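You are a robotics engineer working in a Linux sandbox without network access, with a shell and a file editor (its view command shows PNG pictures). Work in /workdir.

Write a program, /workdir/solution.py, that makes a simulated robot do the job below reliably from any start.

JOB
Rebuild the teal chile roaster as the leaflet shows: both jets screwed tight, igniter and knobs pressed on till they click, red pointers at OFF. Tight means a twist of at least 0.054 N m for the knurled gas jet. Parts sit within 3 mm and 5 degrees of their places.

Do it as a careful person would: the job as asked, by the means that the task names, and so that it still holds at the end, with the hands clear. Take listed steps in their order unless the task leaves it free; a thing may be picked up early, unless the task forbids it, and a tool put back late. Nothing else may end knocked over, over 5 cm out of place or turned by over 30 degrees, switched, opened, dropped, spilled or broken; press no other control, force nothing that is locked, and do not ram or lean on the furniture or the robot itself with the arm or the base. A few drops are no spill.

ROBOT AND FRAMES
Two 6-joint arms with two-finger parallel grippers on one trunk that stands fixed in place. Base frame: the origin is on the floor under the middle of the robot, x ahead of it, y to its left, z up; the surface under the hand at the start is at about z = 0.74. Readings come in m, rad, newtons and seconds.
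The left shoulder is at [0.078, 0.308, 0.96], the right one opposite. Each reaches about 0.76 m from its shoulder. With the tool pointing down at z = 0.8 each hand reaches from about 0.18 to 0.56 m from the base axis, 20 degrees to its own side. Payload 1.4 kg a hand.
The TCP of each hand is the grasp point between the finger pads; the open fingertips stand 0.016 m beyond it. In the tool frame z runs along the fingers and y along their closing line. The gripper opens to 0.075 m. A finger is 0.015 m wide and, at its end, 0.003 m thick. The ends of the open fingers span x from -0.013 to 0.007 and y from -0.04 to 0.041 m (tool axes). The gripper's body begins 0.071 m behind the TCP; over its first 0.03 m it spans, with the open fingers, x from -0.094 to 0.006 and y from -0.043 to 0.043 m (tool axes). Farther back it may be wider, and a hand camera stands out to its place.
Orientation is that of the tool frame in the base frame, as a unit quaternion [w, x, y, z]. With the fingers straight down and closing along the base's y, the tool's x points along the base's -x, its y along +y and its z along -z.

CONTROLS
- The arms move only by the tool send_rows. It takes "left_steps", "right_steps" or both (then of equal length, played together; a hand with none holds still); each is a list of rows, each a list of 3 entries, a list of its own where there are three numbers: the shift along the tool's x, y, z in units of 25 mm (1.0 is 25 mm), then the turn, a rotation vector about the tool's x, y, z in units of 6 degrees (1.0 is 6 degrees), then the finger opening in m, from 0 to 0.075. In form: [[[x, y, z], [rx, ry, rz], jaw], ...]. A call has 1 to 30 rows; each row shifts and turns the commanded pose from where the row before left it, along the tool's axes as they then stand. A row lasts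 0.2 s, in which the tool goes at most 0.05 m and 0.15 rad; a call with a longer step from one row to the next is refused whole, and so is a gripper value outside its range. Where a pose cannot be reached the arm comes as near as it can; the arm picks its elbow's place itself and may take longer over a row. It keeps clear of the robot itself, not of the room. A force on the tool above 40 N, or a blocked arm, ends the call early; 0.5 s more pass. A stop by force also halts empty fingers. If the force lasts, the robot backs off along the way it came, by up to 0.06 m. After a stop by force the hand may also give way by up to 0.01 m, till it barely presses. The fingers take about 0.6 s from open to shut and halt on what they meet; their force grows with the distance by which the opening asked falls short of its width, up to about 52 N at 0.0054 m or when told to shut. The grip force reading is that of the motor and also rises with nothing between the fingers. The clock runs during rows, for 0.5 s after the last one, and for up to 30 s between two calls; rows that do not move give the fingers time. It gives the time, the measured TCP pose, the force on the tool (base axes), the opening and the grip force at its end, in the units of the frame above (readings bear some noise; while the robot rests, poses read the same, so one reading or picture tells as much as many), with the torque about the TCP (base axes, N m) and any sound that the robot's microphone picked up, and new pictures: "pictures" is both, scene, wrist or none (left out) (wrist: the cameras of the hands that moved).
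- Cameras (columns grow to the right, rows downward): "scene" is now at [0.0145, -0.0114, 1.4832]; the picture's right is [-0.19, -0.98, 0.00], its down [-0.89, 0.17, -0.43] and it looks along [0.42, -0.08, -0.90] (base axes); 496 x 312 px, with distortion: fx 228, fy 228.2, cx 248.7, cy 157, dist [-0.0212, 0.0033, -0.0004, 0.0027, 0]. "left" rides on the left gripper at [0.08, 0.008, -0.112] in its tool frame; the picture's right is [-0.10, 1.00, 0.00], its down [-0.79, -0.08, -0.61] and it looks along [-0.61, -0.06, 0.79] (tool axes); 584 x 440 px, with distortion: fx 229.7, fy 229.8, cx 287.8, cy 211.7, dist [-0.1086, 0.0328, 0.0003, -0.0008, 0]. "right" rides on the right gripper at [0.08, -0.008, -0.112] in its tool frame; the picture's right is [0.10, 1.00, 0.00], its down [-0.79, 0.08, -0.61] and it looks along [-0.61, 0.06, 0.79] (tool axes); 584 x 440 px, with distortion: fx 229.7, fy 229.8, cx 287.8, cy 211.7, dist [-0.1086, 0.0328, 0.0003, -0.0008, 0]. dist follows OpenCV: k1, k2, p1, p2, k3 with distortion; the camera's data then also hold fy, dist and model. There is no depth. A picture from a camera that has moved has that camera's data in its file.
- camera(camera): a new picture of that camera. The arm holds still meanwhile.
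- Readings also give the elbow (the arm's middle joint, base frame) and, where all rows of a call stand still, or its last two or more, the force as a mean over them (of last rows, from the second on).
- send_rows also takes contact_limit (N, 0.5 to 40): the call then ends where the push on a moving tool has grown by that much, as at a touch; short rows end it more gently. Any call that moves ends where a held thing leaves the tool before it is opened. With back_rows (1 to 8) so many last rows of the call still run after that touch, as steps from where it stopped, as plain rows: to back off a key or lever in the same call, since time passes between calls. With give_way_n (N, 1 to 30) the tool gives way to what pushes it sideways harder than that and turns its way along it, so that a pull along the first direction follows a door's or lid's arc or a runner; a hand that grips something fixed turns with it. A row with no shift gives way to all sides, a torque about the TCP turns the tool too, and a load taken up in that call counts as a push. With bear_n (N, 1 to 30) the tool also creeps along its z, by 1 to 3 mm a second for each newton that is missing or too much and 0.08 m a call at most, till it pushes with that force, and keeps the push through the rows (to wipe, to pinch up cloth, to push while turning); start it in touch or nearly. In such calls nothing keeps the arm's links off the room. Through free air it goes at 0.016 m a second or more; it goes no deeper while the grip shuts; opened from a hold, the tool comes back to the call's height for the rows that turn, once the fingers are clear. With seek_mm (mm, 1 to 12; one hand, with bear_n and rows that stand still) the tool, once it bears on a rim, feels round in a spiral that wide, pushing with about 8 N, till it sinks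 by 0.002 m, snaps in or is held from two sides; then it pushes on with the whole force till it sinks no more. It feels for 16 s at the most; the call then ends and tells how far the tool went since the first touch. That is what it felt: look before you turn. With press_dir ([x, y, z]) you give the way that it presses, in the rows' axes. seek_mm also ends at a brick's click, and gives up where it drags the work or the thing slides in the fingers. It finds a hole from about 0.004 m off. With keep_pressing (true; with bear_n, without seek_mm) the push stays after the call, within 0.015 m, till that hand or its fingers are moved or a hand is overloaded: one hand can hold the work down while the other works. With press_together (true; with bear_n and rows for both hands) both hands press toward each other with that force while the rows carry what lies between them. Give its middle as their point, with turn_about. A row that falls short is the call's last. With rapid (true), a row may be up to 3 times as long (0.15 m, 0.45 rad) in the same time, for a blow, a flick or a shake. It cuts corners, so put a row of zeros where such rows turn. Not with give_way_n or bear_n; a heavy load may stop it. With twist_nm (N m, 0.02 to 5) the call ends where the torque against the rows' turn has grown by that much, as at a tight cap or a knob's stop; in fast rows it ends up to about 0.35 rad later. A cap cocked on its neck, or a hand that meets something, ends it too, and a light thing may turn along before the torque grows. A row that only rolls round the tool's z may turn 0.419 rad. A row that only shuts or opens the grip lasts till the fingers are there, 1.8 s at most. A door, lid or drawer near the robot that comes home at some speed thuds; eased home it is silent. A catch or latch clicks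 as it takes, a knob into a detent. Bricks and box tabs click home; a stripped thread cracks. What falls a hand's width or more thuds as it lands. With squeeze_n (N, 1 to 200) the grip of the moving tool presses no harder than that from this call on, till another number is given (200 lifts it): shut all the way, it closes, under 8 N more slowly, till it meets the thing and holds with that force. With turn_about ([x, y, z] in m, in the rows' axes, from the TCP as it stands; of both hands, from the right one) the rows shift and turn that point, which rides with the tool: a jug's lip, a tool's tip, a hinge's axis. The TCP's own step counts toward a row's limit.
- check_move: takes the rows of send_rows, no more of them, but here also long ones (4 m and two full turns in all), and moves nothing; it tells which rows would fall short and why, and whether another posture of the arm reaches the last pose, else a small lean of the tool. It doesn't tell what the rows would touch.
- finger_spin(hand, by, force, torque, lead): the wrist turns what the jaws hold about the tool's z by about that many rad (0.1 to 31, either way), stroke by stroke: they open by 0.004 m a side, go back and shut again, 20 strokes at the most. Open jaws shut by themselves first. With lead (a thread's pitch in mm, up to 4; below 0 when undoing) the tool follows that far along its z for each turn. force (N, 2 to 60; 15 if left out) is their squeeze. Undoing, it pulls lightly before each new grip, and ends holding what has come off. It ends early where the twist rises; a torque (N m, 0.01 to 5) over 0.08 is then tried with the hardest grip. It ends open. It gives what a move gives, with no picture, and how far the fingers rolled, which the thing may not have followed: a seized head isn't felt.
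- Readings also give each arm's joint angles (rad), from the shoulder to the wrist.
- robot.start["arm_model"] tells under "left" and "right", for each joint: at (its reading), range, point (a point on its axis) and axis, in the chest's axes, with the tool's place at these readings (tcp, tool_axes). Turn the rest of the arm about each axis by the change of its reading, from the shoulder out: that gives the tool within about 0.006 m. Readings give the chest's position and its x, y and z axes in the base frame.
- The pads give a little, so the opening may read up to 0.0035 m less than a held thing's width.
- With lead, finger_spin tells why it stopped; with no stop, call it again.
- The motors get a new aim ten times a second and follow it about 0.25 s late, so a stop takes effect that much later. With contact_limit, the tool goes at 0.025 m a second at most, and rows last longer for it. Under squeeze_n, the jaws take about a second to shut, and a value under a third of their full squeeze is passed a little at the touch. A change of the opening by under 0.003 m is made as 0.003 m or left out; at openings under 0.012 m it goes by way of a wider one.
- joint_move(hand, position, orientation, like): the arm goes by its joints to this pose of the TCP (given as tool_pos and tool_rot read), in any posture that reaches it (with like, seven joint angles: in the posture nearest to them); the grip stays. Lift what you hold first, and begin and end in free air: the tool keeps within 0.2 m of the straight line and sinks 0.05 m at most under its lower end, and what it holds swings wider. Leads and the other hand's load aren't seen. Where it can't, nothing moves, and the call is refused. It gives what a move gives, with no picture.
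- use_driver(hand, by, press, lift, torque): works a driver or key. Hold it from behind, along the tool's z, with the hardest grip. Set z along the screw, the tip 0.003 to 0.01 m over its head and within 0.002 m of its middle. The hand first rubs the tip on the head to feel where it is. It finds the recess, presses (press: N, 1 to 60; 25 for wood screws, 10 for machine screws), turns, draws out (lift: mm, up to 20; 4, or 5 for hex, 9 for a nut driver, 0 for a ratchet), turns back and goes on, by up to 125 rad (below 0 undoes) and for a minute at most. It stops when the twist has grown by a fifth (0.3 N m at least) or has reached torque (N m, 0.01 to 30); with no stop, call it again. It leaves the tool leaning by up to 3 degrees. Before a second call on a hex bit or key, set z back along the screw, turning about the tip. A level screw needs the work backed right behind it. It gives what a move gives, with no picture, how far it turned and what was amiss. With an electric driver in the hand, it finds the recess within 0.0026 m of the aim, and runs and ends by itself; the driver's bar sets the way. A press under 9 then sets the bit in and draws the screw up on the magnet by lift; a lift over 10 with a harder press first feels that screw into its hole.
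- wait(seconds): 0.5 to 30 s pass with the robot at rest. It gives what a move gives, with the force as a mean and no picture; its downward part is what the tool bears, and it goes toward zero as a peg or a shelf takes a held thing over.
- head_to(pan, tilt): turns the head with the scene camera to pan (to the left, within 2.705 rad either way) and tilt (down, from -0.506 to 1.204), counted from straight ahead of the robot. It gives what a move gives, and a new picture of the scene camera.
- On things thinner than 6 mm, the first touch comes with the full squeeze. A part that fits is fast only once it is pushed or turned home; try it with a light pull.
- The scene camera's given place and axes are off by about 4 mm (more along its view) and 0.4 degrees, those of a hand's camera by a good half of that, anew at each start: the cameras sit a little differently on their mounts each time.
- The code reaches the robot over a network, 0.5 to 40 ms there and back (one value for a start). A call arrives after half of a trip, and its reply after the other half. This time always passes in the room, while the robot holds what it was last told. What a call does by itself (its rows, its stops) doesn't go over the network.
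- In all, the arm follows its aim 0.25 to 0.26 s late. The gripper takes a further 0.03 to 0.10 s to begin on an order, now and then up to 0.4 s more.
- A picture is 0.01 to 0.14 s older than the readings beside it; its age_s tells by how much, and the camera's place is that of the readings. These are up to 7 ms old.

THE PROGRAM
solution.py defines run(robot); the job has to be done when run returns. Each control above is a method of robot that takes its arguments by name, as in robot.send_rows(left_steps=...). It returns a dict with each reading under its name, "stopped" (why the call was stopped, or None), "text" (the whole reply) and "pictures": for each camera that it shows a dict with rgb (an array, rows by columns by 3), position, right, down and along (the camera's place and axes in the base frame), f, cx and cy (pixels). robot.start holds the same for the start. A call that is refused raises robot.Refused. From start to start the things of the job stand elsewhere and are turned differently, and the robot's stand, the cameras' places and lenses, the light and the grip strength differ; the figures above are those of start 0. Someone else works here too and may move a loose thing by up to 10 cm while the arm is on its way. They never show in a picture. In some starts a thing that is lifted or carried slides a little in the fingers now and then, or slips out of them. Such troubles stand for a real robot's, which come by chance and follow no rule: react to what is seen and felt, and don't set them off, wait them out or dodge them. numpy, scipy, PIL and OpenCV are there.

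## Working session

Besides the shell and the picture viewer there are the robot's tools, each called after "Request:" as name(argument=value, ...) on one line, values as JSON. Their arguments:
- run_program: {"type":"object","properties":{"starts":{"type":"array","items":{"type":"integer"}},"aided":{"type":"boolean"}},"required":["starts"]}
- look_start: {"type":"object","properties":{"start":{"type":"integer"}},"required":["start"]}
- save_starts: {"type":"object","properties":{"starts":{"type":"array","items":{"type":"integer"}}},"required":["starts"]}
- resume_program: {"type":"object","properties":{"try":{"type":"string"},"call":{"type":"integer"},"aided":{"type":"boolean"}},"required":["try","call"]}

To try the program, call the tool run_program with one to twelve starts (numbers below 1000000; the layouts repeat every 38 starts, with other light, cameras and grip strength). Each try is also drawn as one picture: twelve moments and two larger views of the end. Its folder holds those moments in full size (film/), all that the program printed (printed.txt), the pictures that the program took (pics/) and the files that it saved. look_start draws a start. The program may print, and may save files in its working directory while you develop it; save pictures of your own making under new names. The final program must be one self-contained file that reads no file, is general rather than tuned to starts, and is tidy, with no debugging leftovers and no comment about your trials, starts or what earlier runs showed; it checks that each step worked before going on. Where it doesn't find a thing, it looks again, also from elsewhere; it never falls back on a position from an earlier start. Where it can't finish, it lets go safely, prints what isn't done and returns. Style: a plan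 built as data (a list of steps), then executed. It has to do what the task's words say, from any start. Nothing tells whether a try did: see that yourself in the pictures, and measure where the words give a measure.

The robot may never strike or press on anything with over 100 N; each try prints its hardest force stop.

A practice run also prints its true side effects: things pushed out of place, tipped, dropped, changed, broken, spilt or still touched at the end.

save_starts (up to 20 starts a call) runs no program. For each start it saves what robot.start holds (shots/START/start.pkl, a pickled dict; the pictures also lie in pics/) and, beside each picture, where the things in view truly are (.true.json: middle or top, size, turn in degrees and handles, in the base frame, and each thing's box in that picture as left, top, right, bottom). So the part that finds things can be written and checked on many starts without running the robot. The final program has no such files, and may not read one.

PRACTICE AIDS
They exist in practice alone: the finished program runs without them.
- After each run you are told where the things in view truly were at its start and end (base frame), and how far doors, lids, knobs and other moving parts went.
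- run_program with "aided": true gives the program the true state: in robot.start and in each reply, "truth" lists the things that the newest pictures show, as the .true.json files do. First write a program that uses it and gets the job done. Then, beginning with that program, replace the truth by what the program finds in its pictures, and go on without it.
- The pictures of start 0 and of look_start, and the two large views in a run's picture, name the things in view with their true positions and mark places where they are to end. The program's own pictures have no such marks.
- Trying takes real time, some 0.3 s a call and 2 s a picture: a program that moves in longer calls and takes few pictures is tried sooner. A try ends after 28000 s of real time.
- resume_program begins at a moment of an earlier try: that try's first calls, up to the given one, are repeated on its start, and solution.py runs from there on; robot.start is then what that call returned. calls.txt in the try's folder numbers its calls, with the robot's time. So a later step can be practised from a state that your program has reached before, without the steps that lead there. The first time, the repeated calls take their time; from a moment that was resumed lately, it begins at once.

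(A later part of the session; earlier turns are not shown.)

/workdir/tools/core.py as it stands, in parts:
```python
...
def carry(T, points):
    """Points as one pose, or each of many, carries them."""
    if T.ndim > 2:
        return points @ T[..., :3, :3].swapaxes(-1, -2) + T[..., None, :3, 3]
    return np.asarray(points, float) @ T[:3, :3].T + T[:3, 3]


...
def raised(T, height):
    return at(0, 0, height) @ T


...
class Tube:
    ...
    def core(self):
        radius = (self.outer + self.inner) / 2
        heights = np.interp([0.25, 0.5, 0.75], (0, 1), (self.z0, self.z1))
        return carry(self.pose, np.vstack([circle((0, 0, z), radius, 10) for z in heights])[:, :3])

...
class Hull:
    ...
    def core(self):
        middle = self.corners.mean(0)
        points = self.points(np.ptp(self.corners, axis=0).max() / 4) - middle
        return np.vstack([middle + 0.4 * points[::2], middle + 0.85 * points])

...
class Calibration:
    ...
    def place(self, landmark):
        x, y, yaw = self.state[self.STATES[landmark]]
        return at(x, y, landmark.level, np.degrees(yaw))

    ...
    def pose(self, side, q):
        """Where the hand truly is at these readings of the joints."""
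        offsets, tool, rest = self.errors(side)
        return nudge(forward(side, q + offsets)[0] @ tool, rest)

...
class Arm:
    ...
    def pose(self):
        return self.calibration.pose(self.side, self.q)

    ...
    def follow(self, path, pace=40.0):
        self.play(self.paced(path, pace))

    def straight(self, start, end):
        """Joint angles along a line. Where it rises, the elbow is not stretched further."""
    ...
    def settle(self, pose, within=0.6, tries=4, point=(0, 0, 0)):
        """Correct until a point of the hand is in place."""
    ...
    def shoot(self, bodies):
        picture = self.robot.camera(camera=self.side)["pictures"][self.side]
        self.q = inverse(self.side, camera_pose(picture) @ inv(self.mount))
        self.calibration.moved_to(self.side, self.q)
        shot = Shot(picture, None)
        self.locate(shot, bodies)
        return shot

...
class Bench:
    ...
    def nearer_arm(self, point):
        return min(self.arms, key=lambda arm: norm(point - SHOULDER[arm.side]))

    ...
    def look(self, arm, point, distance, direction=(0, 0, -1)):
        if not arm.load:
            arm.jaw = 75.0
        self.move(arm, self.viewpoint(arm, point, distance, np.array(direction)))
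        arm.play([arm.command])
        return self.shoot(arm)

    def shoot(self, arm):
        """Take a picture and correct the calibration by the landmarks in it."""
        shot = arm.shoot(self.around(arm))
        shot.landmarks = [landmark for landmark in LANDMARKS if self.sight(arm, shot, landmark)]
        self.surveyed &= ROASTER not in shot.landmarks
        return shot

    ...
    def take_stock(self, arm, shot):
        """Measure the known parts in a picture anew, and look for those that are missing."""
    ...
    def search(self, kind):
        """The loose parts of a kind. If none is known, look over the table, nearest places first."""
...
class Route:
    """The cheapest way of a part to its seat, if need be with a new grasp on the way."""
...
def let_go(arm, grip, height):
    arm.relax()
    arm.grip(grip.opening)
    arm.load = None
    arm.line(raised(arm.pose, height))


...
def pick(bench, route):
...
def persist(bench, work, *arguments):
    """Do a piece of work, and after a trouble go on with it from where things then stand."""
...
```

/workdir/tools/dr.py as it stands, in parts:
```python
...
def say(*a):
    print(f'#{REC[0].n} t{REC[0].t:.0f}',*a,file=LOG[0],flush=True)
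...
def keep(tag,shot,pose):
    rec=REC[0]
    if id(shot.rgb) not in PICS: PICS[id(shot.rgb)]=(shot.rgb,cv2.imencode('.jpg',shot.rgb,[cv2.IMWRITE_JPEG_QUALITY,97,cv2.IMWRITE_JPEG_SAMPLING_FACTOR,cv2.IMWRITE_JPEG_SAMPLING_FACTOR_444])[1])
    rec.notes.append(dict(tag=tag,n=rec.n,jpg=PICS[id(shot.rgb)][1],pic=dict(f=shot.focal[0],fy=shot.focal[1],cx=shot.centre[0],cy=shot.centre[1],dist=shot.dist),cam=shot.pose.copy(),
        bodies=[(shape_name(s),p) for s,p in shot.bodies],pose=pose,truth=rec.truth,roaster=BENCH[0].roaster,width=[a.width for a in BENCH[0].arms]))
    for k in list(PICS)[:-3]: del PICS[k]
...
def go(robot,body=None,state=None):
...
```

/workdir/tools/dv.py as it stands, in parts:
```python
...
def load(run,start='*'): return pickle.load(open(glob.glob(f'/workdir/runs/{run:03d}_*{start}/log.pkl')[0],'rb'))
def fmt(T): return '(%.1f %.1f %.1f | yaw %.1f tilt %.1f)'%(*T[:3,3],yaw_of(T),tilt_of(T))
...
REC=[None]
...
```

```bash
cd /workdir; python - <<'E'
import pickle,numpy as np
for s,a,b in ((8,871,880),(19,1232,1243),(19,1270,1275),(19,1300,1318),(21,899,918),(18,984,1004)):
    L=pickle.load(open(f'runs/044_start{s}/log.pkl','rb')); print(s)
    for n in range(a,b):
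        name,k,r=L[n-1]
        if 'right_tool_pos' in r: print(n,name,'t%.1f'%r['time_s'],np.round(1000*np.array(r['right_tool_pos'])),'F',r['right_wrist_force'],'T',r['right_torque'],'w',r['right_width'],r['right_grip_force'],'bend',r['right_joint angles'][3])
E
ls runs/044_start8/ runs/044_start8/film | head -40
```

```text
8
871 send_rows t1602.8 [ 682. -335.  762.] F [-0.1, -0.5, 0.1] T [-0.02, -0.01, 0.03] w 0.044 0.0 bend 0.609
872 send_rows t1605.0 [ 683. -336.  764.] F [1.0, 0.4, -1.0] T [-0.02, 0.0, -0.03] w 0.044 0.0 bend 0.621
873 send_rows t1606.0 [ 683. -336.  763.] F [-1.4, 0.2, 0.6] T [-0.06, -0.16, 0.05] w 0.0192 56.5 bend 0.618
874 send_rows t1607.3 [ 682. -335.  781.] F [1.1, 0.3, -4.2] T [-0.15, -0.05, 0.0] w 0.0192 56.6 bend 0.592
875 send_rows t1611.8 [ 426. -109.  975.] F [-2.6, -8.4, 10.2] T [0.09, -0.6, -0.22] w 0.0194 57.1 bend 1.829
876 send_rows t1614.4 [ 422. -101.  970.] F [0.5, -3.5, 10.4] T [-0.15, -0.58, -0.17] w 0.0193 56.5 bend 1.813
878 send_rows t1620.7 [ 423. -100.  970.] F [0.2, -3.6, 10.4] T [-0.14, -0.64, -0.2] w 0.0192 57.0 bend 1.813
879 send_rows t1621.4 [ 423. -100.  970.] F [0.7, -4.0, 10.0] T [-0.17, -0.66, -0.2] w 0.0192 57.6 bend 1.813
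19
1232 send_rows t2305.7 [ 678. -332.  766.] F [2.1, 0.6, 1.9] T [0.04, 0.07, 0.01] w 0.0439 0.0 bend 0.805
1233 send_rows t2307.8 [ 678. -333.  766.] F [1.4, 1.0, 2.6] T [0.06, 0.06, -0.03] w 0.0439 0.1 bend 0.812
1234 send_rows t2308.8 [ 678. -333.  767.] F [-2.8, -0.2, 2.6] T [-0.02, -0.18, 0.05] w 0.0192 55.1 bend 0.796
1235 send_rows t2310.1 [ 670. -333.  772.] F [0.4, 1.1, -3.3] T [-0.24, -0.14, -0.03] w 0.0192 55.2 bend 0.771
1236 send_rows t2314.7 [416. -77. 968.] F [7.1, -2.1, 10.9] T [0.17, -0.62, -0.2] w 0.0198 55.0 bend 1.698
1237 send_rows t2317.2 [416. -78. 968.] F [4.4, -2.1, 7.2] T [0.05, -0.96, -0.32] w 0.0198 55.0 bend 1.712
1239 send_rows t2323.5 [416. -78. 968.] F [4.1, -1.7, 6.8] T [0.09, -0.96, -0.3] w 0.0198 54.8 bend 1.712
1240 send_rows t2324.2 [416. -78. 968.] F [4.4, -2.8, 7.4] T [0.0, -1.0, -0.38] w 0.0198 55.6 bend 1.712
1242 send_rows t2330.6 [416. -78. 968.] F [5.1, -2.4, 7.8] T [0.06, -0.99, -0.29] w 0.0198 54.5 bend 1.712
19
1270 send_rows t2383.3 [ 348. -242.  772.] F [-1.0, -1.1, 0.6] T [0.0, -0.02, 0.02] w 0.0435 0.2 bend 2.168
1271 send_rows t2384.4 [ 348. -242.  772.] F [2.2, 0.3, 0.0] T [0.01, 0.2, -0.02] w 0.0194 55.2 bend 2.169
1272 send_rows t2385.8 [ 348. -241.  794.] F [1.7, -1.1, -3.0] T [-0.1, 0.14, 0.0] w 0.0192 55.1 bend 2.15
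1273 send_rows t2389.5 [ 381. -134.  977.] F [0.6, -9.7, 14.0] T [-0.23, -0.25, -0.12] w 0.0186 40.3 bend 1.326
1274 send_rows t2390.1 [370. -67. 930.] F [1.1, 1.6, 1.0] T [-0.12, 0.06, -0.12] w 0.0 42.0 bend 1.349
19
1300 send_rows t2435.1 [ 215. -205.  764.] F [0.6, 0.9, -1.1] T [-0.01, 0.0, -0.04] w 0.0441 0.0 bend 2.374
1301 send_rows t2436.2 [ 215. -205.  764.] F [-0.1, 0.6, -0.5] T [0.08, 0.0, -0.01] w 0.0186 55.2 bend 2.374
1302 send_rows t2437.6 [ 215. -206.  786.] F [-0.1, 0.0, -3.4] T [-0.01, 0.18, 0.03] w 0.0186 55.1 bend 2.358
1303 send_rows t2442.2 [370. -66. 920.] F [0.3, 0.4, -1.5] T [-0.24, 0.02, -0.02] w 0.0186 55.2 bend 1.211
1304 send_rows t2444.7 [370. -63. 918.] F [1.8, 1.4, -0.4] T [0.02, -0.06, 0.04] w 0.0186 54.5 bend 1.215
1306 send_rows t2449.4 [370. -63. 918.] F [1.4, 1.7, -0.3] T [-0.08, -0.02, 0.01] w 0.0186 55.0 bend 1.215
1307 send_rows t2450.2 [370. -63. 918.] F [1.5, 1.8, -0.3] T [-0.08, -0.05, 0.0] w 0.0186 55.0 bend 1.215
1309 send_rows t2454.4 [369. -63. 918.] F [2.2, 2.1, -0.7] T [0.0, 0.01, 0.0] w 0.0186 55.2 bend 1.215
1310 send_rows t2457.4 [368. -73. 904.] F [-2.6, -1.7, -3.5] T [-0.15, -0.05, -0.02] w 0.0186 54.7 bend 1.424
1311 send_rows t2459.5 [369. -70. 905.] F [2.0, 1.0, -1.9] T [-0.23, -0.01, 0.0] w 0.0186 54.9 bend 1.419
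1312 send_rows t2461.7 [368. -71. 905.] F [-0.9, -0.2, -2.0] T [-0.2, -0.06, 0.03] w 0.0186 55.1 bend 1.421
1313 send_rows t2463.8 [368. -70. 905.] F [1.1, 1.0, -1.9] T [-0.2, 0.01, 0.01] w 0.0184 55.3 bend 1.421
1314 send_rows t2466.0 [368. -71. 899.] F [-0.9, -1.0, -2.3] T [-0.2, -0.02, 0.01] w 0.0184 55.0 bend 1.44
1315 send_rows t2468.1 [369. -69. 897.] F [-2.0, -1.3, -1.1] T [-0.1, -0.01, 0.01] w 0.0184 55.0 bend 1.449
1316 send_rows t2470.3 [368. -69. 893.] F [0.9, 1.6, 3.3] T [-0.02, 0.16, -0.02] w 0.0184 54.5 bend 1.447
1317 send_rows t2472.4 [368. -69. 893.] F [-1.8, -1.8, 2.6] T [0.05, 0.03, 0.01] w 0.0184 54.8 bend 1.452
21
899 send_rows t1656.2 [ 615. -446.  765.] F [-2.9, 0.0, -0.3] T [-0.02, -0.03, -0.05] w 0.0441 0.1 bend 1.143
900 send_rows t1657.1 [ 616. -446.  765.] F [-7.6, 1.6, 1.1] T [-0.02, -0.16, 0.02] w 0.0186 57.4 bend 1.147
901 send_rows t1658.4 [ 615. -444.  785.] F [12.0, -2.4, -5.5] T [-0.23, 0.02, 0.0] w 0.0186 57.6 bend 1.134
902 send_rows t1662.5 [ 325. -177.  915.] F [1.0, -1.4, -0.4] T [-0.23, 0.13, 0.07] w 0.0186 58.1 bend 1.983
903 send_rows t1665.0 [ 325. -177.  913.] F [1.3, 0.1, -1.8] T [-0.22, 0.02, -0.02] w 0.0186 58.2 bend 1.991
905 send_rows t1669.2 [ 325. -177.  913.] F [0.3, 1.1, -3.2] T [-0.17, 0.05, 0.02] w 0.0186 58.5 bend 1.991
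906 send_rows t1669.9 [ 325. -177.  913.] F [0.8, 0.6, -2.3] T [-0.19, 0.06, -0.02] w 0.0186 58.1 bend 1.991
908 send_rows t1674.3 [ 325. -177.  913.] F [-0.4, 0.1, -2.5] T [-0.22, 0.01, -0.01] w 0.0186 58.5 bend 1.991
909 send_rows t1676.8 [ 324. -181.  903.] F [0.8, 0.4, -2.5] T [-0.2, 0.01, 0.02] w 0.0186 57.8 bend 2.056
910 send_rows t1679.0 [ 325. -181.  902.] F [-0.6, -1.0, -2.9] T [-0.16, 0.08, 0.0] w 0.0186 57.1 bend 2.056
911 send_rows t1681.1 [ 325. -181.  903.] F [0.0, 0.4, -2.4] T [-0.22, 0.05, 0.01] w 0.0186 57.9 bend 2.054
912 send_rows t1683.2 [ 324. -181.  898.] F [0.1, -0.5, -1.2] T [-0.2, 0.02, 0.03] w 0.0186 57.6 bend 2.068
913 send_rows t1685.3 [ 324. -182.  893.] F [0.5, 0.8, -1.1] T [-0.22, 0.06, -0.02] w 0.0186 57.8 bend 2.082
914 send_rows t1687.4 [ 325. -181.  891.] F [-0.1, 0.9, -0.5] T [-0.13, 0.1, -0.02] w 0.0186 57.9 bend 2.089
915 send_rows t1689.6 [ 325. -181.  891.] F [1.7, 1.2, -1.4] T [-0.18, 0.13, -0.01] w 0.0186 57.7 bend 2.089
916 send_rows t1691.7 [ 323. -181.  889.] F [0.1, -0.1, 3.2] T [0.07, 0.1, 0.03] w 0.0186 58.6 bend 2.091
917 send_rows t1693.8 [ 323. -181.  889.] F [0.8, -0.4, 3.9] T [0.16, 0.1, 0.04] w 0.0186 57.8 bend 2.089
18
984 send_rows t1852.3 [ 625. -484.  759.] F [11.6, -1.9, -1.1] T [0.1, 0.05, 0.01] w 0.0441 0.1 bend 0.771
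985 send_rows t1854.5 [ 625. -484.  759.] F [3.8, -1.7, -0.2] T [-0.01, 0.06, -0.03] w 0.0441 0.0 bend 0.761
986 send_rows t1856.6 [ 626. -483.  759.] F [-2.4, 0.7, -0.1] T [-0.03, -0.04, 0.02] w 0.0441 0.2 bend 0.744
987 send_rows t1858.1 [ 626. -483.  759.] F [-0.1, -0.3, 0.0] T [-0.08, -0.18, 0.05] w 0.0189 57.7 bend 0.749
988 send_rows t1859.5 [ 625. -480.  775.] F [-7.6, 1.1, -3.1] T [-0.22, -0.1, 0.05] w 0.0189 57.7 bend 0.731
989 send_rows t1864.0 [ 343. -214.  923.] F [0.8, 1.5, -0.1] T [-0.25, 0.14, 0.01] w 0.0189 57.9 bend 1.993
990 send_rows t1866.5 [ 342. -214.  921.] F [0.2, 0.1, -2.4] T [-0.26, 0.04, -0.01] w 0.0189 58.1 bend 2.004
992 send_rows t1871.7 [ 342. -214.  921.] F [0.5, 0.4, -3.2] T [-0.28, 0.03, 0.01] w 0.0189 58.6 bend 2.004
993 send_rows t1872.4 [ 342. -214.  921.] F [-0.2, -0.3, -1.7] T [-0.25, -0.02, -0.02] w 0.0189 58.0 bend 2.004
995 send_rows t1877.6 [ 342. -214.  921.] F [0.5, 0.0, -2.7] T [-0.29, 0.03, 0.0] w 0.0189 58.1 bend 2.004
996 send_rows t1880.3 [ 339. -222.  905.] F [3.2, 2.3, -1.9] T [-0.28, 0.02, -0.05] w 0.0189 57.5 bend 2.093
997 send_rows t1882.5 [ 340. -222.  902.] F [-1.1, -0.9, -3.4] T [-0.22, 0.06, 0.0] w 0.0189 57.9 bend 2.103
998 send_rows t1884.6 [ 339. -222.  902.] F [1.4, -0.4, -2.7] T [-0.27, 0.05, 0.03] w 0.0189 57.9 bend 2.1
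999 send_rows t1886.8 [ 338. -223.  904.] F [0.0, 0.1, -1.9] T [-0.26, 0.02, -0.02] w 0.0189 58.1 bend 2.105
1000 send_rows t1888.9 [ 338. -223.  899.] F [0.1, 0.1, -2.9] T [-0.18, 0.01, -0.01] w 0.0189 58.2 bend 2.115
1001 send_rows t1891.1 [ 338. -223.  894.] F [-0.2, -0.3, -2.3] T [-0.24, 0.04, -0.02] w 0.0189 57.8 bend 2.129
1002 send_rows t1893.2 [ 340. -222.  891.] F [2.2, 1.0, -0.1] T [-0.14, 0.19, -0.02] w 0.0189 57.4 bend 2.136
1003 send_rows t1895.4 [ 340. -223.  891.] F [0.2, 0.2, 0.1] T [-0.13, 0.16, 0.0] w 0.0189 57.9 bend 2.136
runs/044_start8/:
calls.txt
film
film.png
log.pkl
log.txt
notes.pkl
pics
printed.txt
solution.py

runs/044_start8/film:
00_0s.png
01_48s.png
02_97s.png
03_179s.png
04_290s.png
05_449s.png
06_647s.png
07_805s.png
08_997s.png
09_1292s.png
10_1595s.png
11_1909s.png
```

```bash
cd /workdir; cat > solution.py <<'E'
import sys; sys.path.insert(0,'/workdir/tools')
from dr import *
def body(b):
    for work in (get_bearings,bring_roaster): core.persist(b,work)
    p=carry(b.calibration.place(STAND),(160,0,10)); a=b.nearer_arm(p); b.take_stock(a,b.look(a,p,260))
    step=PLAN[-1]
    def tell(tag,arm):
        shot=b.shoot(arm); t=[t for t in REC[0].truth if t['name']=='roasting screen' or 'screen' in t['name']]
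        say(tag,fmt(arm.pose),'w%.1f'%arm.width,[(x['tilt'],x['centre']) for x in t],arm.reply[arm.side+'_torque'])
        keep('load roasting screen',shot,arm.pose@arm.held)
    def once(b):
        route=min((Route(b,part,step) for part in b.search(SCREEN)),key=lambda r:r.cost); say('route',route.cost,route.arm.side)
        pick(b,route); arm=route.arm; tell('lifted',arm); home=arm.pose
        start=arm.pose; up=raised(start,1010-start[2,3]); arm.follow(arm.straight(start,up)); tell('risen',arm)
        d=Route(b,arm.load,step); goal=d.station@inv(arm.held); goal=raised(goal,1010-goal[2,3])
        q0=arm.command; q1=arm.aim(goal,least_bend=EASY_BEND)
        for k in (1,2,1,0):
            arm.follow([q0+(q1-q0)*k/2]); tell('leg%d'%k,arm)
        arm.follow(arm.straight(up,home),20); tell('back',arm)
        arm.settle(raised(home,-20),tries=2); part=arm.load; let_go(arm,arm.hold,40)
    for k in range(4):
        try: core.persist(b,once)
        except Trouble as e: say('GIVEN UP',e); return
def run(robot):
    core.PATIENCE=2; go(robot, body)
E
```

```text
(no output)
```

Request:
run_program(starts=[8,19,0,5,22,23], aided=true)

```text
start 8: the program ran to its end; ended at 362 s after 184 calls; force stops 0; side effects: none; picture: runs/045_start8/film.png
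truly, at the start (base frame, m): chile roaster middle [0.623, 0.05, 0.779], turned -90.0 degrees; burner body middle [0.731, 0.264, 0.767], turned -109.0 degrees; large flame ring middle [0.697, 0.417, 0.753], turned -90.0 degrees; large flame cover middle [0.548, 0.415, 0.752], turned -90.0 degrees; small flame ring middle [0.58, 0.233, 0.753], turned -90.0 degrees; small flame cover middle [0.58, 0.305, 0.753], turned -90.0 degrees; pan support middle [0.514, -0.235, 0.784], turned -180.0 degrees; pan support middle [0.514, -0.275, 0.784], turned -180.0 degrees; pan support middle [0.514, -0.315, 0.784], turned -180.0 degrees; pan support middle [0.514, -0.355, 0.784], turned -180.0 degrees; roasting screen middle [0.672, -0.25, 0.758], turned -90.0 degrees; knurled gas jet middle [0.472, -0.135, 0.77], turned -90.0 degrees; knurled gas jet middle [0.518, -0.135, 0.77], turned -90.0 degrees; spark igniter middle [0.495, -0.185, 0.769], turned -90.0 degrees; gas knob middle [0.495, 0.237, 0.76], turned -65.0 degrees; gas knob middle [0.445, 0.302, 0.757], turned -25.0 degrees
truly, at the end (base frame, m): chile roaster middle [0.332, 0.045, 0.779], turned -83.0 degrees; burner body middle [0.731, 0.264, 0.767], turned -109.0 degrees; large flame ring middle [0.697, 0.417, 0.753], turned -90.0 degrees; large flame cover middle [0.548, 0.415, 0.752], turned -90.0 degrees; small flame ring middle [0.58, 0.233, 0.753], turned -90.0 degrees; small flame cover middle [0.58, 0.305, 0.753], turned -90.0 degrees; pan support middle [0.525, -0.18, 0.784], turned -163.0 degrees; pan support middle [0.537, -0.218, 0.784], turned -163.0 degrees; pan support middle [0.548, -0.256, 0.784], turned -161.0 degrees; pan support middle [0.561, -0.295, 0.784], turned -163.0 degrees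; roasting screen middle [0.684, -0.251, 0.758], turned -94.0 degrees; spark igniter middle [0.492, -0.138, 0.769], turned -75.0 degrees; gas knob middle [0.495, 0.237, 0.76], turned -65.0 degrees; gas knob middle [0.445, 0.302, 0.757], turned -25.0 degrees; mill spindle middle [0.495, 0.548, 0.838], turned -90.0 degrees; spindle block middle [0.495, 0.57, 0.758], turned -90.0 degrees

start 19: the program ran to its end; ended at 395 s after 236 calls; force stops 0; side effects: none; picture: runs/045_start19/film.png
truly, at the start (base frame, m): chile roaster middle [0.61, 0.056, 0.779], turned -87.0 degrees; burner body middle [0.697, 0.271, 0.767], turned -90.0 degrees; large flame ring middle [0.713, 0.413, 0.753], turned -159.0 degrees; large flame cover middle [0.548, 0.415, 0.752], turned -90.0 degrees; small flame ring middle [0.58, 0.233, 0.753], turned -90.0 degrees; small flame cover middle [0.58, 0.305, 0.753], turned -90.0 degrees; pan support middle [0.521, -0.225, 0.784], turned -179.0 degrees; pan support middle [0.522, -0.265, 0.784], turned -179.0 degrees; pan support middle [0.522, -0.305, 0.784], turned -179.0 degrees; pan support middle [0.523, -0.345, 0.784], turned -179.0 degrees; roasting screen middle [0.672, -0.25, 0.758], turned -90.0 degrees; knurled gas jet middle [0.477, -0.126, 0.77], turned -89.0 degrees; knurled gas jet middle [0.523, -0.125, 0.77], turned -89.0 degrees; spark igniter middle [0.501, -0.175, 0.769], turned -89.0 degrees; gas knob middle [0.477, 0.231, 0.76], turned 60.0 degrees; gas knob middle [0.466, 0.314, 0.76], turned -25.0 degrees
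truly, at the end (base frame, m): chile roaster middle [0.329, 0.042, 0.779], turned -80.0 degrees; burner body middle [0.697, 0.271, 0.767], turned -90.0 degrees; large flame ring middle [0.713, 0.413, 0.753], turned -159.0 degrees; large flame cover middle [0.548, 0.415, 0.752], turned -90.0 degrees; small flame ring middle [0.58, 0.233, 0.753], turned -90.0 degrees; small flame cover middle [0.58, 0.305, 0.753], turned -90.0 degrees; pan support middle [0.521, -0.225, 0.784], turned -179.0 degrees; pan support middle [0.522, -0.265, 0.784], turned -179.0 degrees; pan support middle [0.522, -0.305, 0.784], turned -179.0 degrees; pan support middle [0.523, -0.345, 0.784], turned -179.0 degrees; roasting screen middle [0.694, -0.292, 0.758], turned -97.0 degrees; knurled gas jet middle [0.477, -0.126, 0.77], turned -89.0 degrees; knurled gas jet middle [0.523, -0.125, 0.77], turned -89.0 degrees; spark igniter middle [0.501, -0.175, 0.769], turned -89.0 degrees; gas knob middle [0.477, 0.231, 0.76], turned 60.0 degrees; gas knob middle [0.466, 0.314, 0.76], turned -25.0 degrees

start 0: the program ran to its end; ended at 466 s after 265 calls; force stops 0; side effects: none; picture: runs/045_start0/film.png
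truly, at the start (base frame, m): chile roaster middle [0.59, -0.053, 0.779], turned -91.0 degrees; burner body middle [0.678, 0.186, 0.767], turned 2.0 degrees; large flame ring middle [0.697, 0.317, 0.753], turned -90.0 degrees; large flame cover middle [0.548, 0.315, 0.752], turned -90.0 degrees; small flame ring middle [0.569, 0.148, 0.753], turned -84.0 degrees; small flame cover middle [0.402, 0.229, 0.747], turned 67.0 degrees; pan support middle [0.514, -0.335, 0.784], turned -180.0 degrees; pan support middle [0.514, -0.375, 0.784], turned -180.0 degrees; pan support middle [0.514, -0.415, 0.784], turned -180.0 degrees; pan support middle [0.514, -0.455, 0.784], turned -180.0 degrees; roasting screen middle [0.67, -0.362, 0.758], turned -88.0 degrees; knurled gas jet middle [0.472, -0.235, 0.77], turned -90.0 degrees; knurled gas jet middle [0.518, -0.235, 0.77], turned -90.0 degrees; spark igniter middle [0.495, -0.285, 0.769], turned -90.0 degrees; gas knob middle [0.45, 0.147, 0.758], turned 2.0 degrees; gas knob middle [0.479, 0.203, 0.76], turned -170.0 degrees
truly, at the end (base frame, m): chile roaster middle [0.321, -0.048, 0.779], turned -96.0 degrees; burner body middle [0.678, 0.186, 0.767], turned 2.0 degrees; large flame ring middle [0.697, 0.317, 0.753], turned -90.0 degrees; large flame cover middle [0.548, 0.315, 0.752], turned -90.0 degrees; small flame ring middle [0.569, 0.148, 0.753], turned -84.0 degrees; small flame cover middle [0.402, 0.229, 0.747], turned 67.0 degrees; pan support middle [0.517, -0.367, 0.785], turned 176.0 degrees; pan support middle [0.514, -0.407, 0.785], turned 176.0 degrees; pan support middle [0.511, -0.447, 0.785], turned 176.0 degrees; roasting screen middle [0.69, -0.367, 0.758], turned -90.0 degrees; knurled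 gas jet middle [0.483, -0.263, 0.77], turned -94.0 degrees; knurled gas jet middle [0.529, -0.266, 0.77], turned -94.0 degrees; spark igniter middle [0.502, -0.314, 0.769], turned -94.0 degrees; gas knob middle [0.45, 0.147, 0.758], turned 2.0 degrees; gas knob middle [0.479, 0.203, 0.76], turned -170.0 degrees; parts stand middle [0.497, -0.374, 0.751], turned -94.0 degrees

start 5: the program ran to its end; ended at 363 s after 222 calls; force stops 2, the hardest at 40 N; side effects: none; picture: runs/045_start5/film.png
truly, at the start (base frame, m): chile roaster middle [0.624, -0.004, 0.779], turned -89.0 degrees; burner body middle [0.723, 0.238, 0.767], turned -92.0 degrees; large flame ring middle [0.697, 0.367, 0.753], turned -90.0 degrees; large flame cover middle [0.548, 0.365, 0.752], turned -90.0 degrees; small flame ring middle [0.389, 0.274, 0.747], turned -140.0 degrees; small flame cover middle [0.615, 0.211, 0.753], turned -176.0 degrees; pan support middle [0.514, -0.285, 0.784], turned -180.0 degrees; pan support middle [0.514, -0.325, 0.784], turned -180.0 degrees; pan support middle [0.514, -0.365, 0.784], turned -180.0 degrees; pan support middle [0.514, -0.405, 0.784], turned -180.0 degrees; roasting screen middle [0.668, -0.31, 0.758], turned -90.0 degrees; knurled gas jet middle [0.472, -0.185, 0.77], turned -90.0 degrees; knurled gas jet middle [0.518, -0.185, 0.77], turned -90.0 degrees; spark igniter middle [0.495, -0.235, 0.769], turned -90.0 degrees; gas knob middle [0.495, 0.187, 0.76], turned -65.0 degrees; gas knob middle [0.495, 0.259, 0.76], turned -125.0 degrees
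truly, at the end (base frame, m): chile roaster middle [0.33, 0.007, 0.779], turned -96.0 degrees; burner body middle [0.723, 0.238, 0.767], turned -92.0 degrees; large flame ring middle [0.697, 0.367, 0.753], turned -90.0 degrees; large flame cover middle [0.548, 0.365, 0.752], turned -90.0 degrees; small flame ring middle [0.389, 0.274, 0.747], turned -140.0 degrees; small flame cover middle [0.615, 0.211, 0.753], turned -176.0 degrees; pan support middle [0.514, -0.285, 0.784], turned -180.0 degrees; pan support middle [0.514, -0.325, 0.784], turned -180.0 degrees; pan support middle [0.514, -0.365, 0.784], turned -180.0 degrees; pan support middle [0.514, -0.405, 0.784], turned -180.0 degrees; roasting screen middle [0.699, -0.322, 0.758], turned -66.0 degrees; knurled gas jet middle [0.472, -0.185, 0.77], turned -90.0 degrees; knurled gas jet middle [0.518, -0.185, 0.77], turned -90.0 degrees; spark igniter middle [0.495, -0.235, 0.769], turned -90.0 degrees; gas knob middle [0.495, 0.187, 0.76], turned -65.0 degrees; gas knob middle [0.495, 0.259, 0.76], turned -125.0 degrees

start 22: the program ran to its end; ended at 370 s after 249 calls; force stops 1, the hardest at 40 N; side effects: none; picture: runs/045_start22/film.png
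truly, at the start (base frame, m): chile roaster middle [0.589, -0.053, 0.779], turned -88.0 degrees; burner body middle [0.734, 0.174, 0.767], turned -98.0 degrees; large flame ring middle [0.697, 0.317, 0.753], turned -90.0 degrees; large flame cover middle [0.464, 0.328, 0.752], turned 109.0 degrees; small flame ring middle [0.433, 0.203, 0.747], turned -166.0 degrees; small flame cover middle [0.587, 0.257, 0.753], turned -60.0 degrees; pan support middle [0.514, -0.335, 0.784], turned -180.0 degrees; pan support middle [0.514, -0.375, 0.784], turned -180.0 degrees; pan support middle [0.514, -0.415, 0.784], turned -180.0 degrees; pan support middle [0.514, -0.455, 0.784], turned -180.0 degrees; roasting screen middle [0.672, -0.35, 0.758], turned -90.0 degrees; knurled gas jet middle [0.472, -0.235, 0.77], turned -90.0 degrees; knurled gas jet middle [0.518, -0.235, 0.77], turned -90.0 degrees; spark igniter middle [0.495, -0.285, 0.769], turned -90.0 degrees; gas knob middle [0.478, 0.14, 0.76], turned -28.0 degrees; gas knob middle [0.599, 0.188, 0.76], turned 9.0 degrees
truly, at the end (base frame, m): chile roaster middle [0.328, -0.049, 0.779], turned -98.0 degrees; burner body middle [0.734, 0.174, 0.767], turned -98.0 degrees; large flame ring middle [0.697, 0.317, 0.753], turned -90.0 degrees; large flame cover middle [0.464, 0.328, 0.752], turned 109.0 degrees; small flame ring middle [0.433, 0.203, 0.747], turned -166.0 degrees; small flame cover middle [0.587, 0.257, 0.753], turned -60.0 degrees; pan support middle [0.514, -0.335, 0.784], turned -180.0 degrees; pan support middle [0.514, -0.375, 0.784], turned -180.0 degrees; pan support middle [0.514, -0.415, 0.784], turned -180.0 degrees; roasting screen middle [0.709, -0.36, 0.758], turned -91.0 degrees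; knurled gas jet middle [0.472, -0.235, 0.77], turned -90.0 degrees; knurled gas jet middle [0.518, -0.235, 0.77], turned -90.0 degrees; spark igniter middle [0.495, -0.285, 0.769], turned -90.0 degrees; gas knob middle [0.478, 0.14, 0.76], turned -28.0 degrees; gas knob middle [0.599, 0.188, 0.76], turned 9.0 degrees; parts stand middle [0.495, -0.345, 0.751], turned -90.0 degrees

start 23: the program ran to its end; ended at 315 s after 183 calls; force stops 1, the hardest at 40 N; side effects: none; picture: runs/045_start23/film.png
truly, at the start (base frame, m): chile roaster middle [0.61, -0.107, 0.779], turned 88.0 degrees; burner body middle [0.699, 0.112, 0.767], turned -90.0 degrees; large flame ring middle [0.699, 0.258, 0.753], turned -90.0 degrees; large flame cover middle [0.55, 0.256, 0.752], turned -90.0 degrees; small flame ring middle [0.582, 0.074, 0.753], turned -90.0 degrees; small flame cover middle [0.556, 0.136, 0.753], turned 163.0 degrees; pan support middle [0.517, -0.438, 0.784], turned -177.0 degrees; pan support middle [0.518, -0.477, 0.784], turned -177.0 degrees; pan support middle [0.52, -0.517, 0.784], turned -177.0 degrees; roasting screen middle [0.672, -0.4, 0.758], turned -90.0 degrees; knurled gas jet middle [0.469, -0.299, 0.77], turned -87.0 degrees; knurled gas jet middle [0.515, -0.297, 0.77], turned -87.0 degrees; spark igniter middle [0.435, -0.371, 0.746], turned 143.0 degrees; gas knob middle [0.468, 0.106, 0.76], turned -135.0 degrees; gas knob middle [0.389, 0.183, 0.754], turned 137.0 degrees; mill spindle middle [0.495, 0.398, 0.838], turned -90.0 degrees
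truly, at the end (base frame, m): chile roaster middle [0.343, -0.109, 0.779], turned 91.0 degrees; burner body middle [0.699, 0.112, 0.767], turned -90.0 degrees; large flame ring middle [0.699, 0.258, 0.753], turned -90.0 degrees; large flame cover middle [0.55, 0.256, 0.752], turned -90.0 degrees; small flame ring middle [0.582, 0.074, 0.753], turned -90.0 degrees; small flame cover middle [0.556, 0.136, 0.753], turned 163.0 degrees; pan support middle [0.515, -0.398, 0.784], turned -177.0 degrees; pan support middle [0.517, -0.438, 0.784], turned -177.0 degrees; pan support middle [0.518, -0.477, 0.784], turned -177.0 degrees; roasting screen middle [0.703, -0.415, 0.758], turned -72.0 degrees; knurled gas jet middle [0.469, -0.299, 0.77], turned -87.0 degrees; knurled gas jet middle [0.515, -0.297, 0.77], turned -87.0 degrees; spark igniter middle [0.435, -0.371, 0.746], turned 143.0 degrees; gas knob middle [0.468, 0.106, 0.76], turned -135.0 degrees; gas knob middle [0.389, 0.183, 0.754], turned 137.0 degrees; leaflet middle [0.897, -0.357, 0.873], turned -90.0 degrees
```

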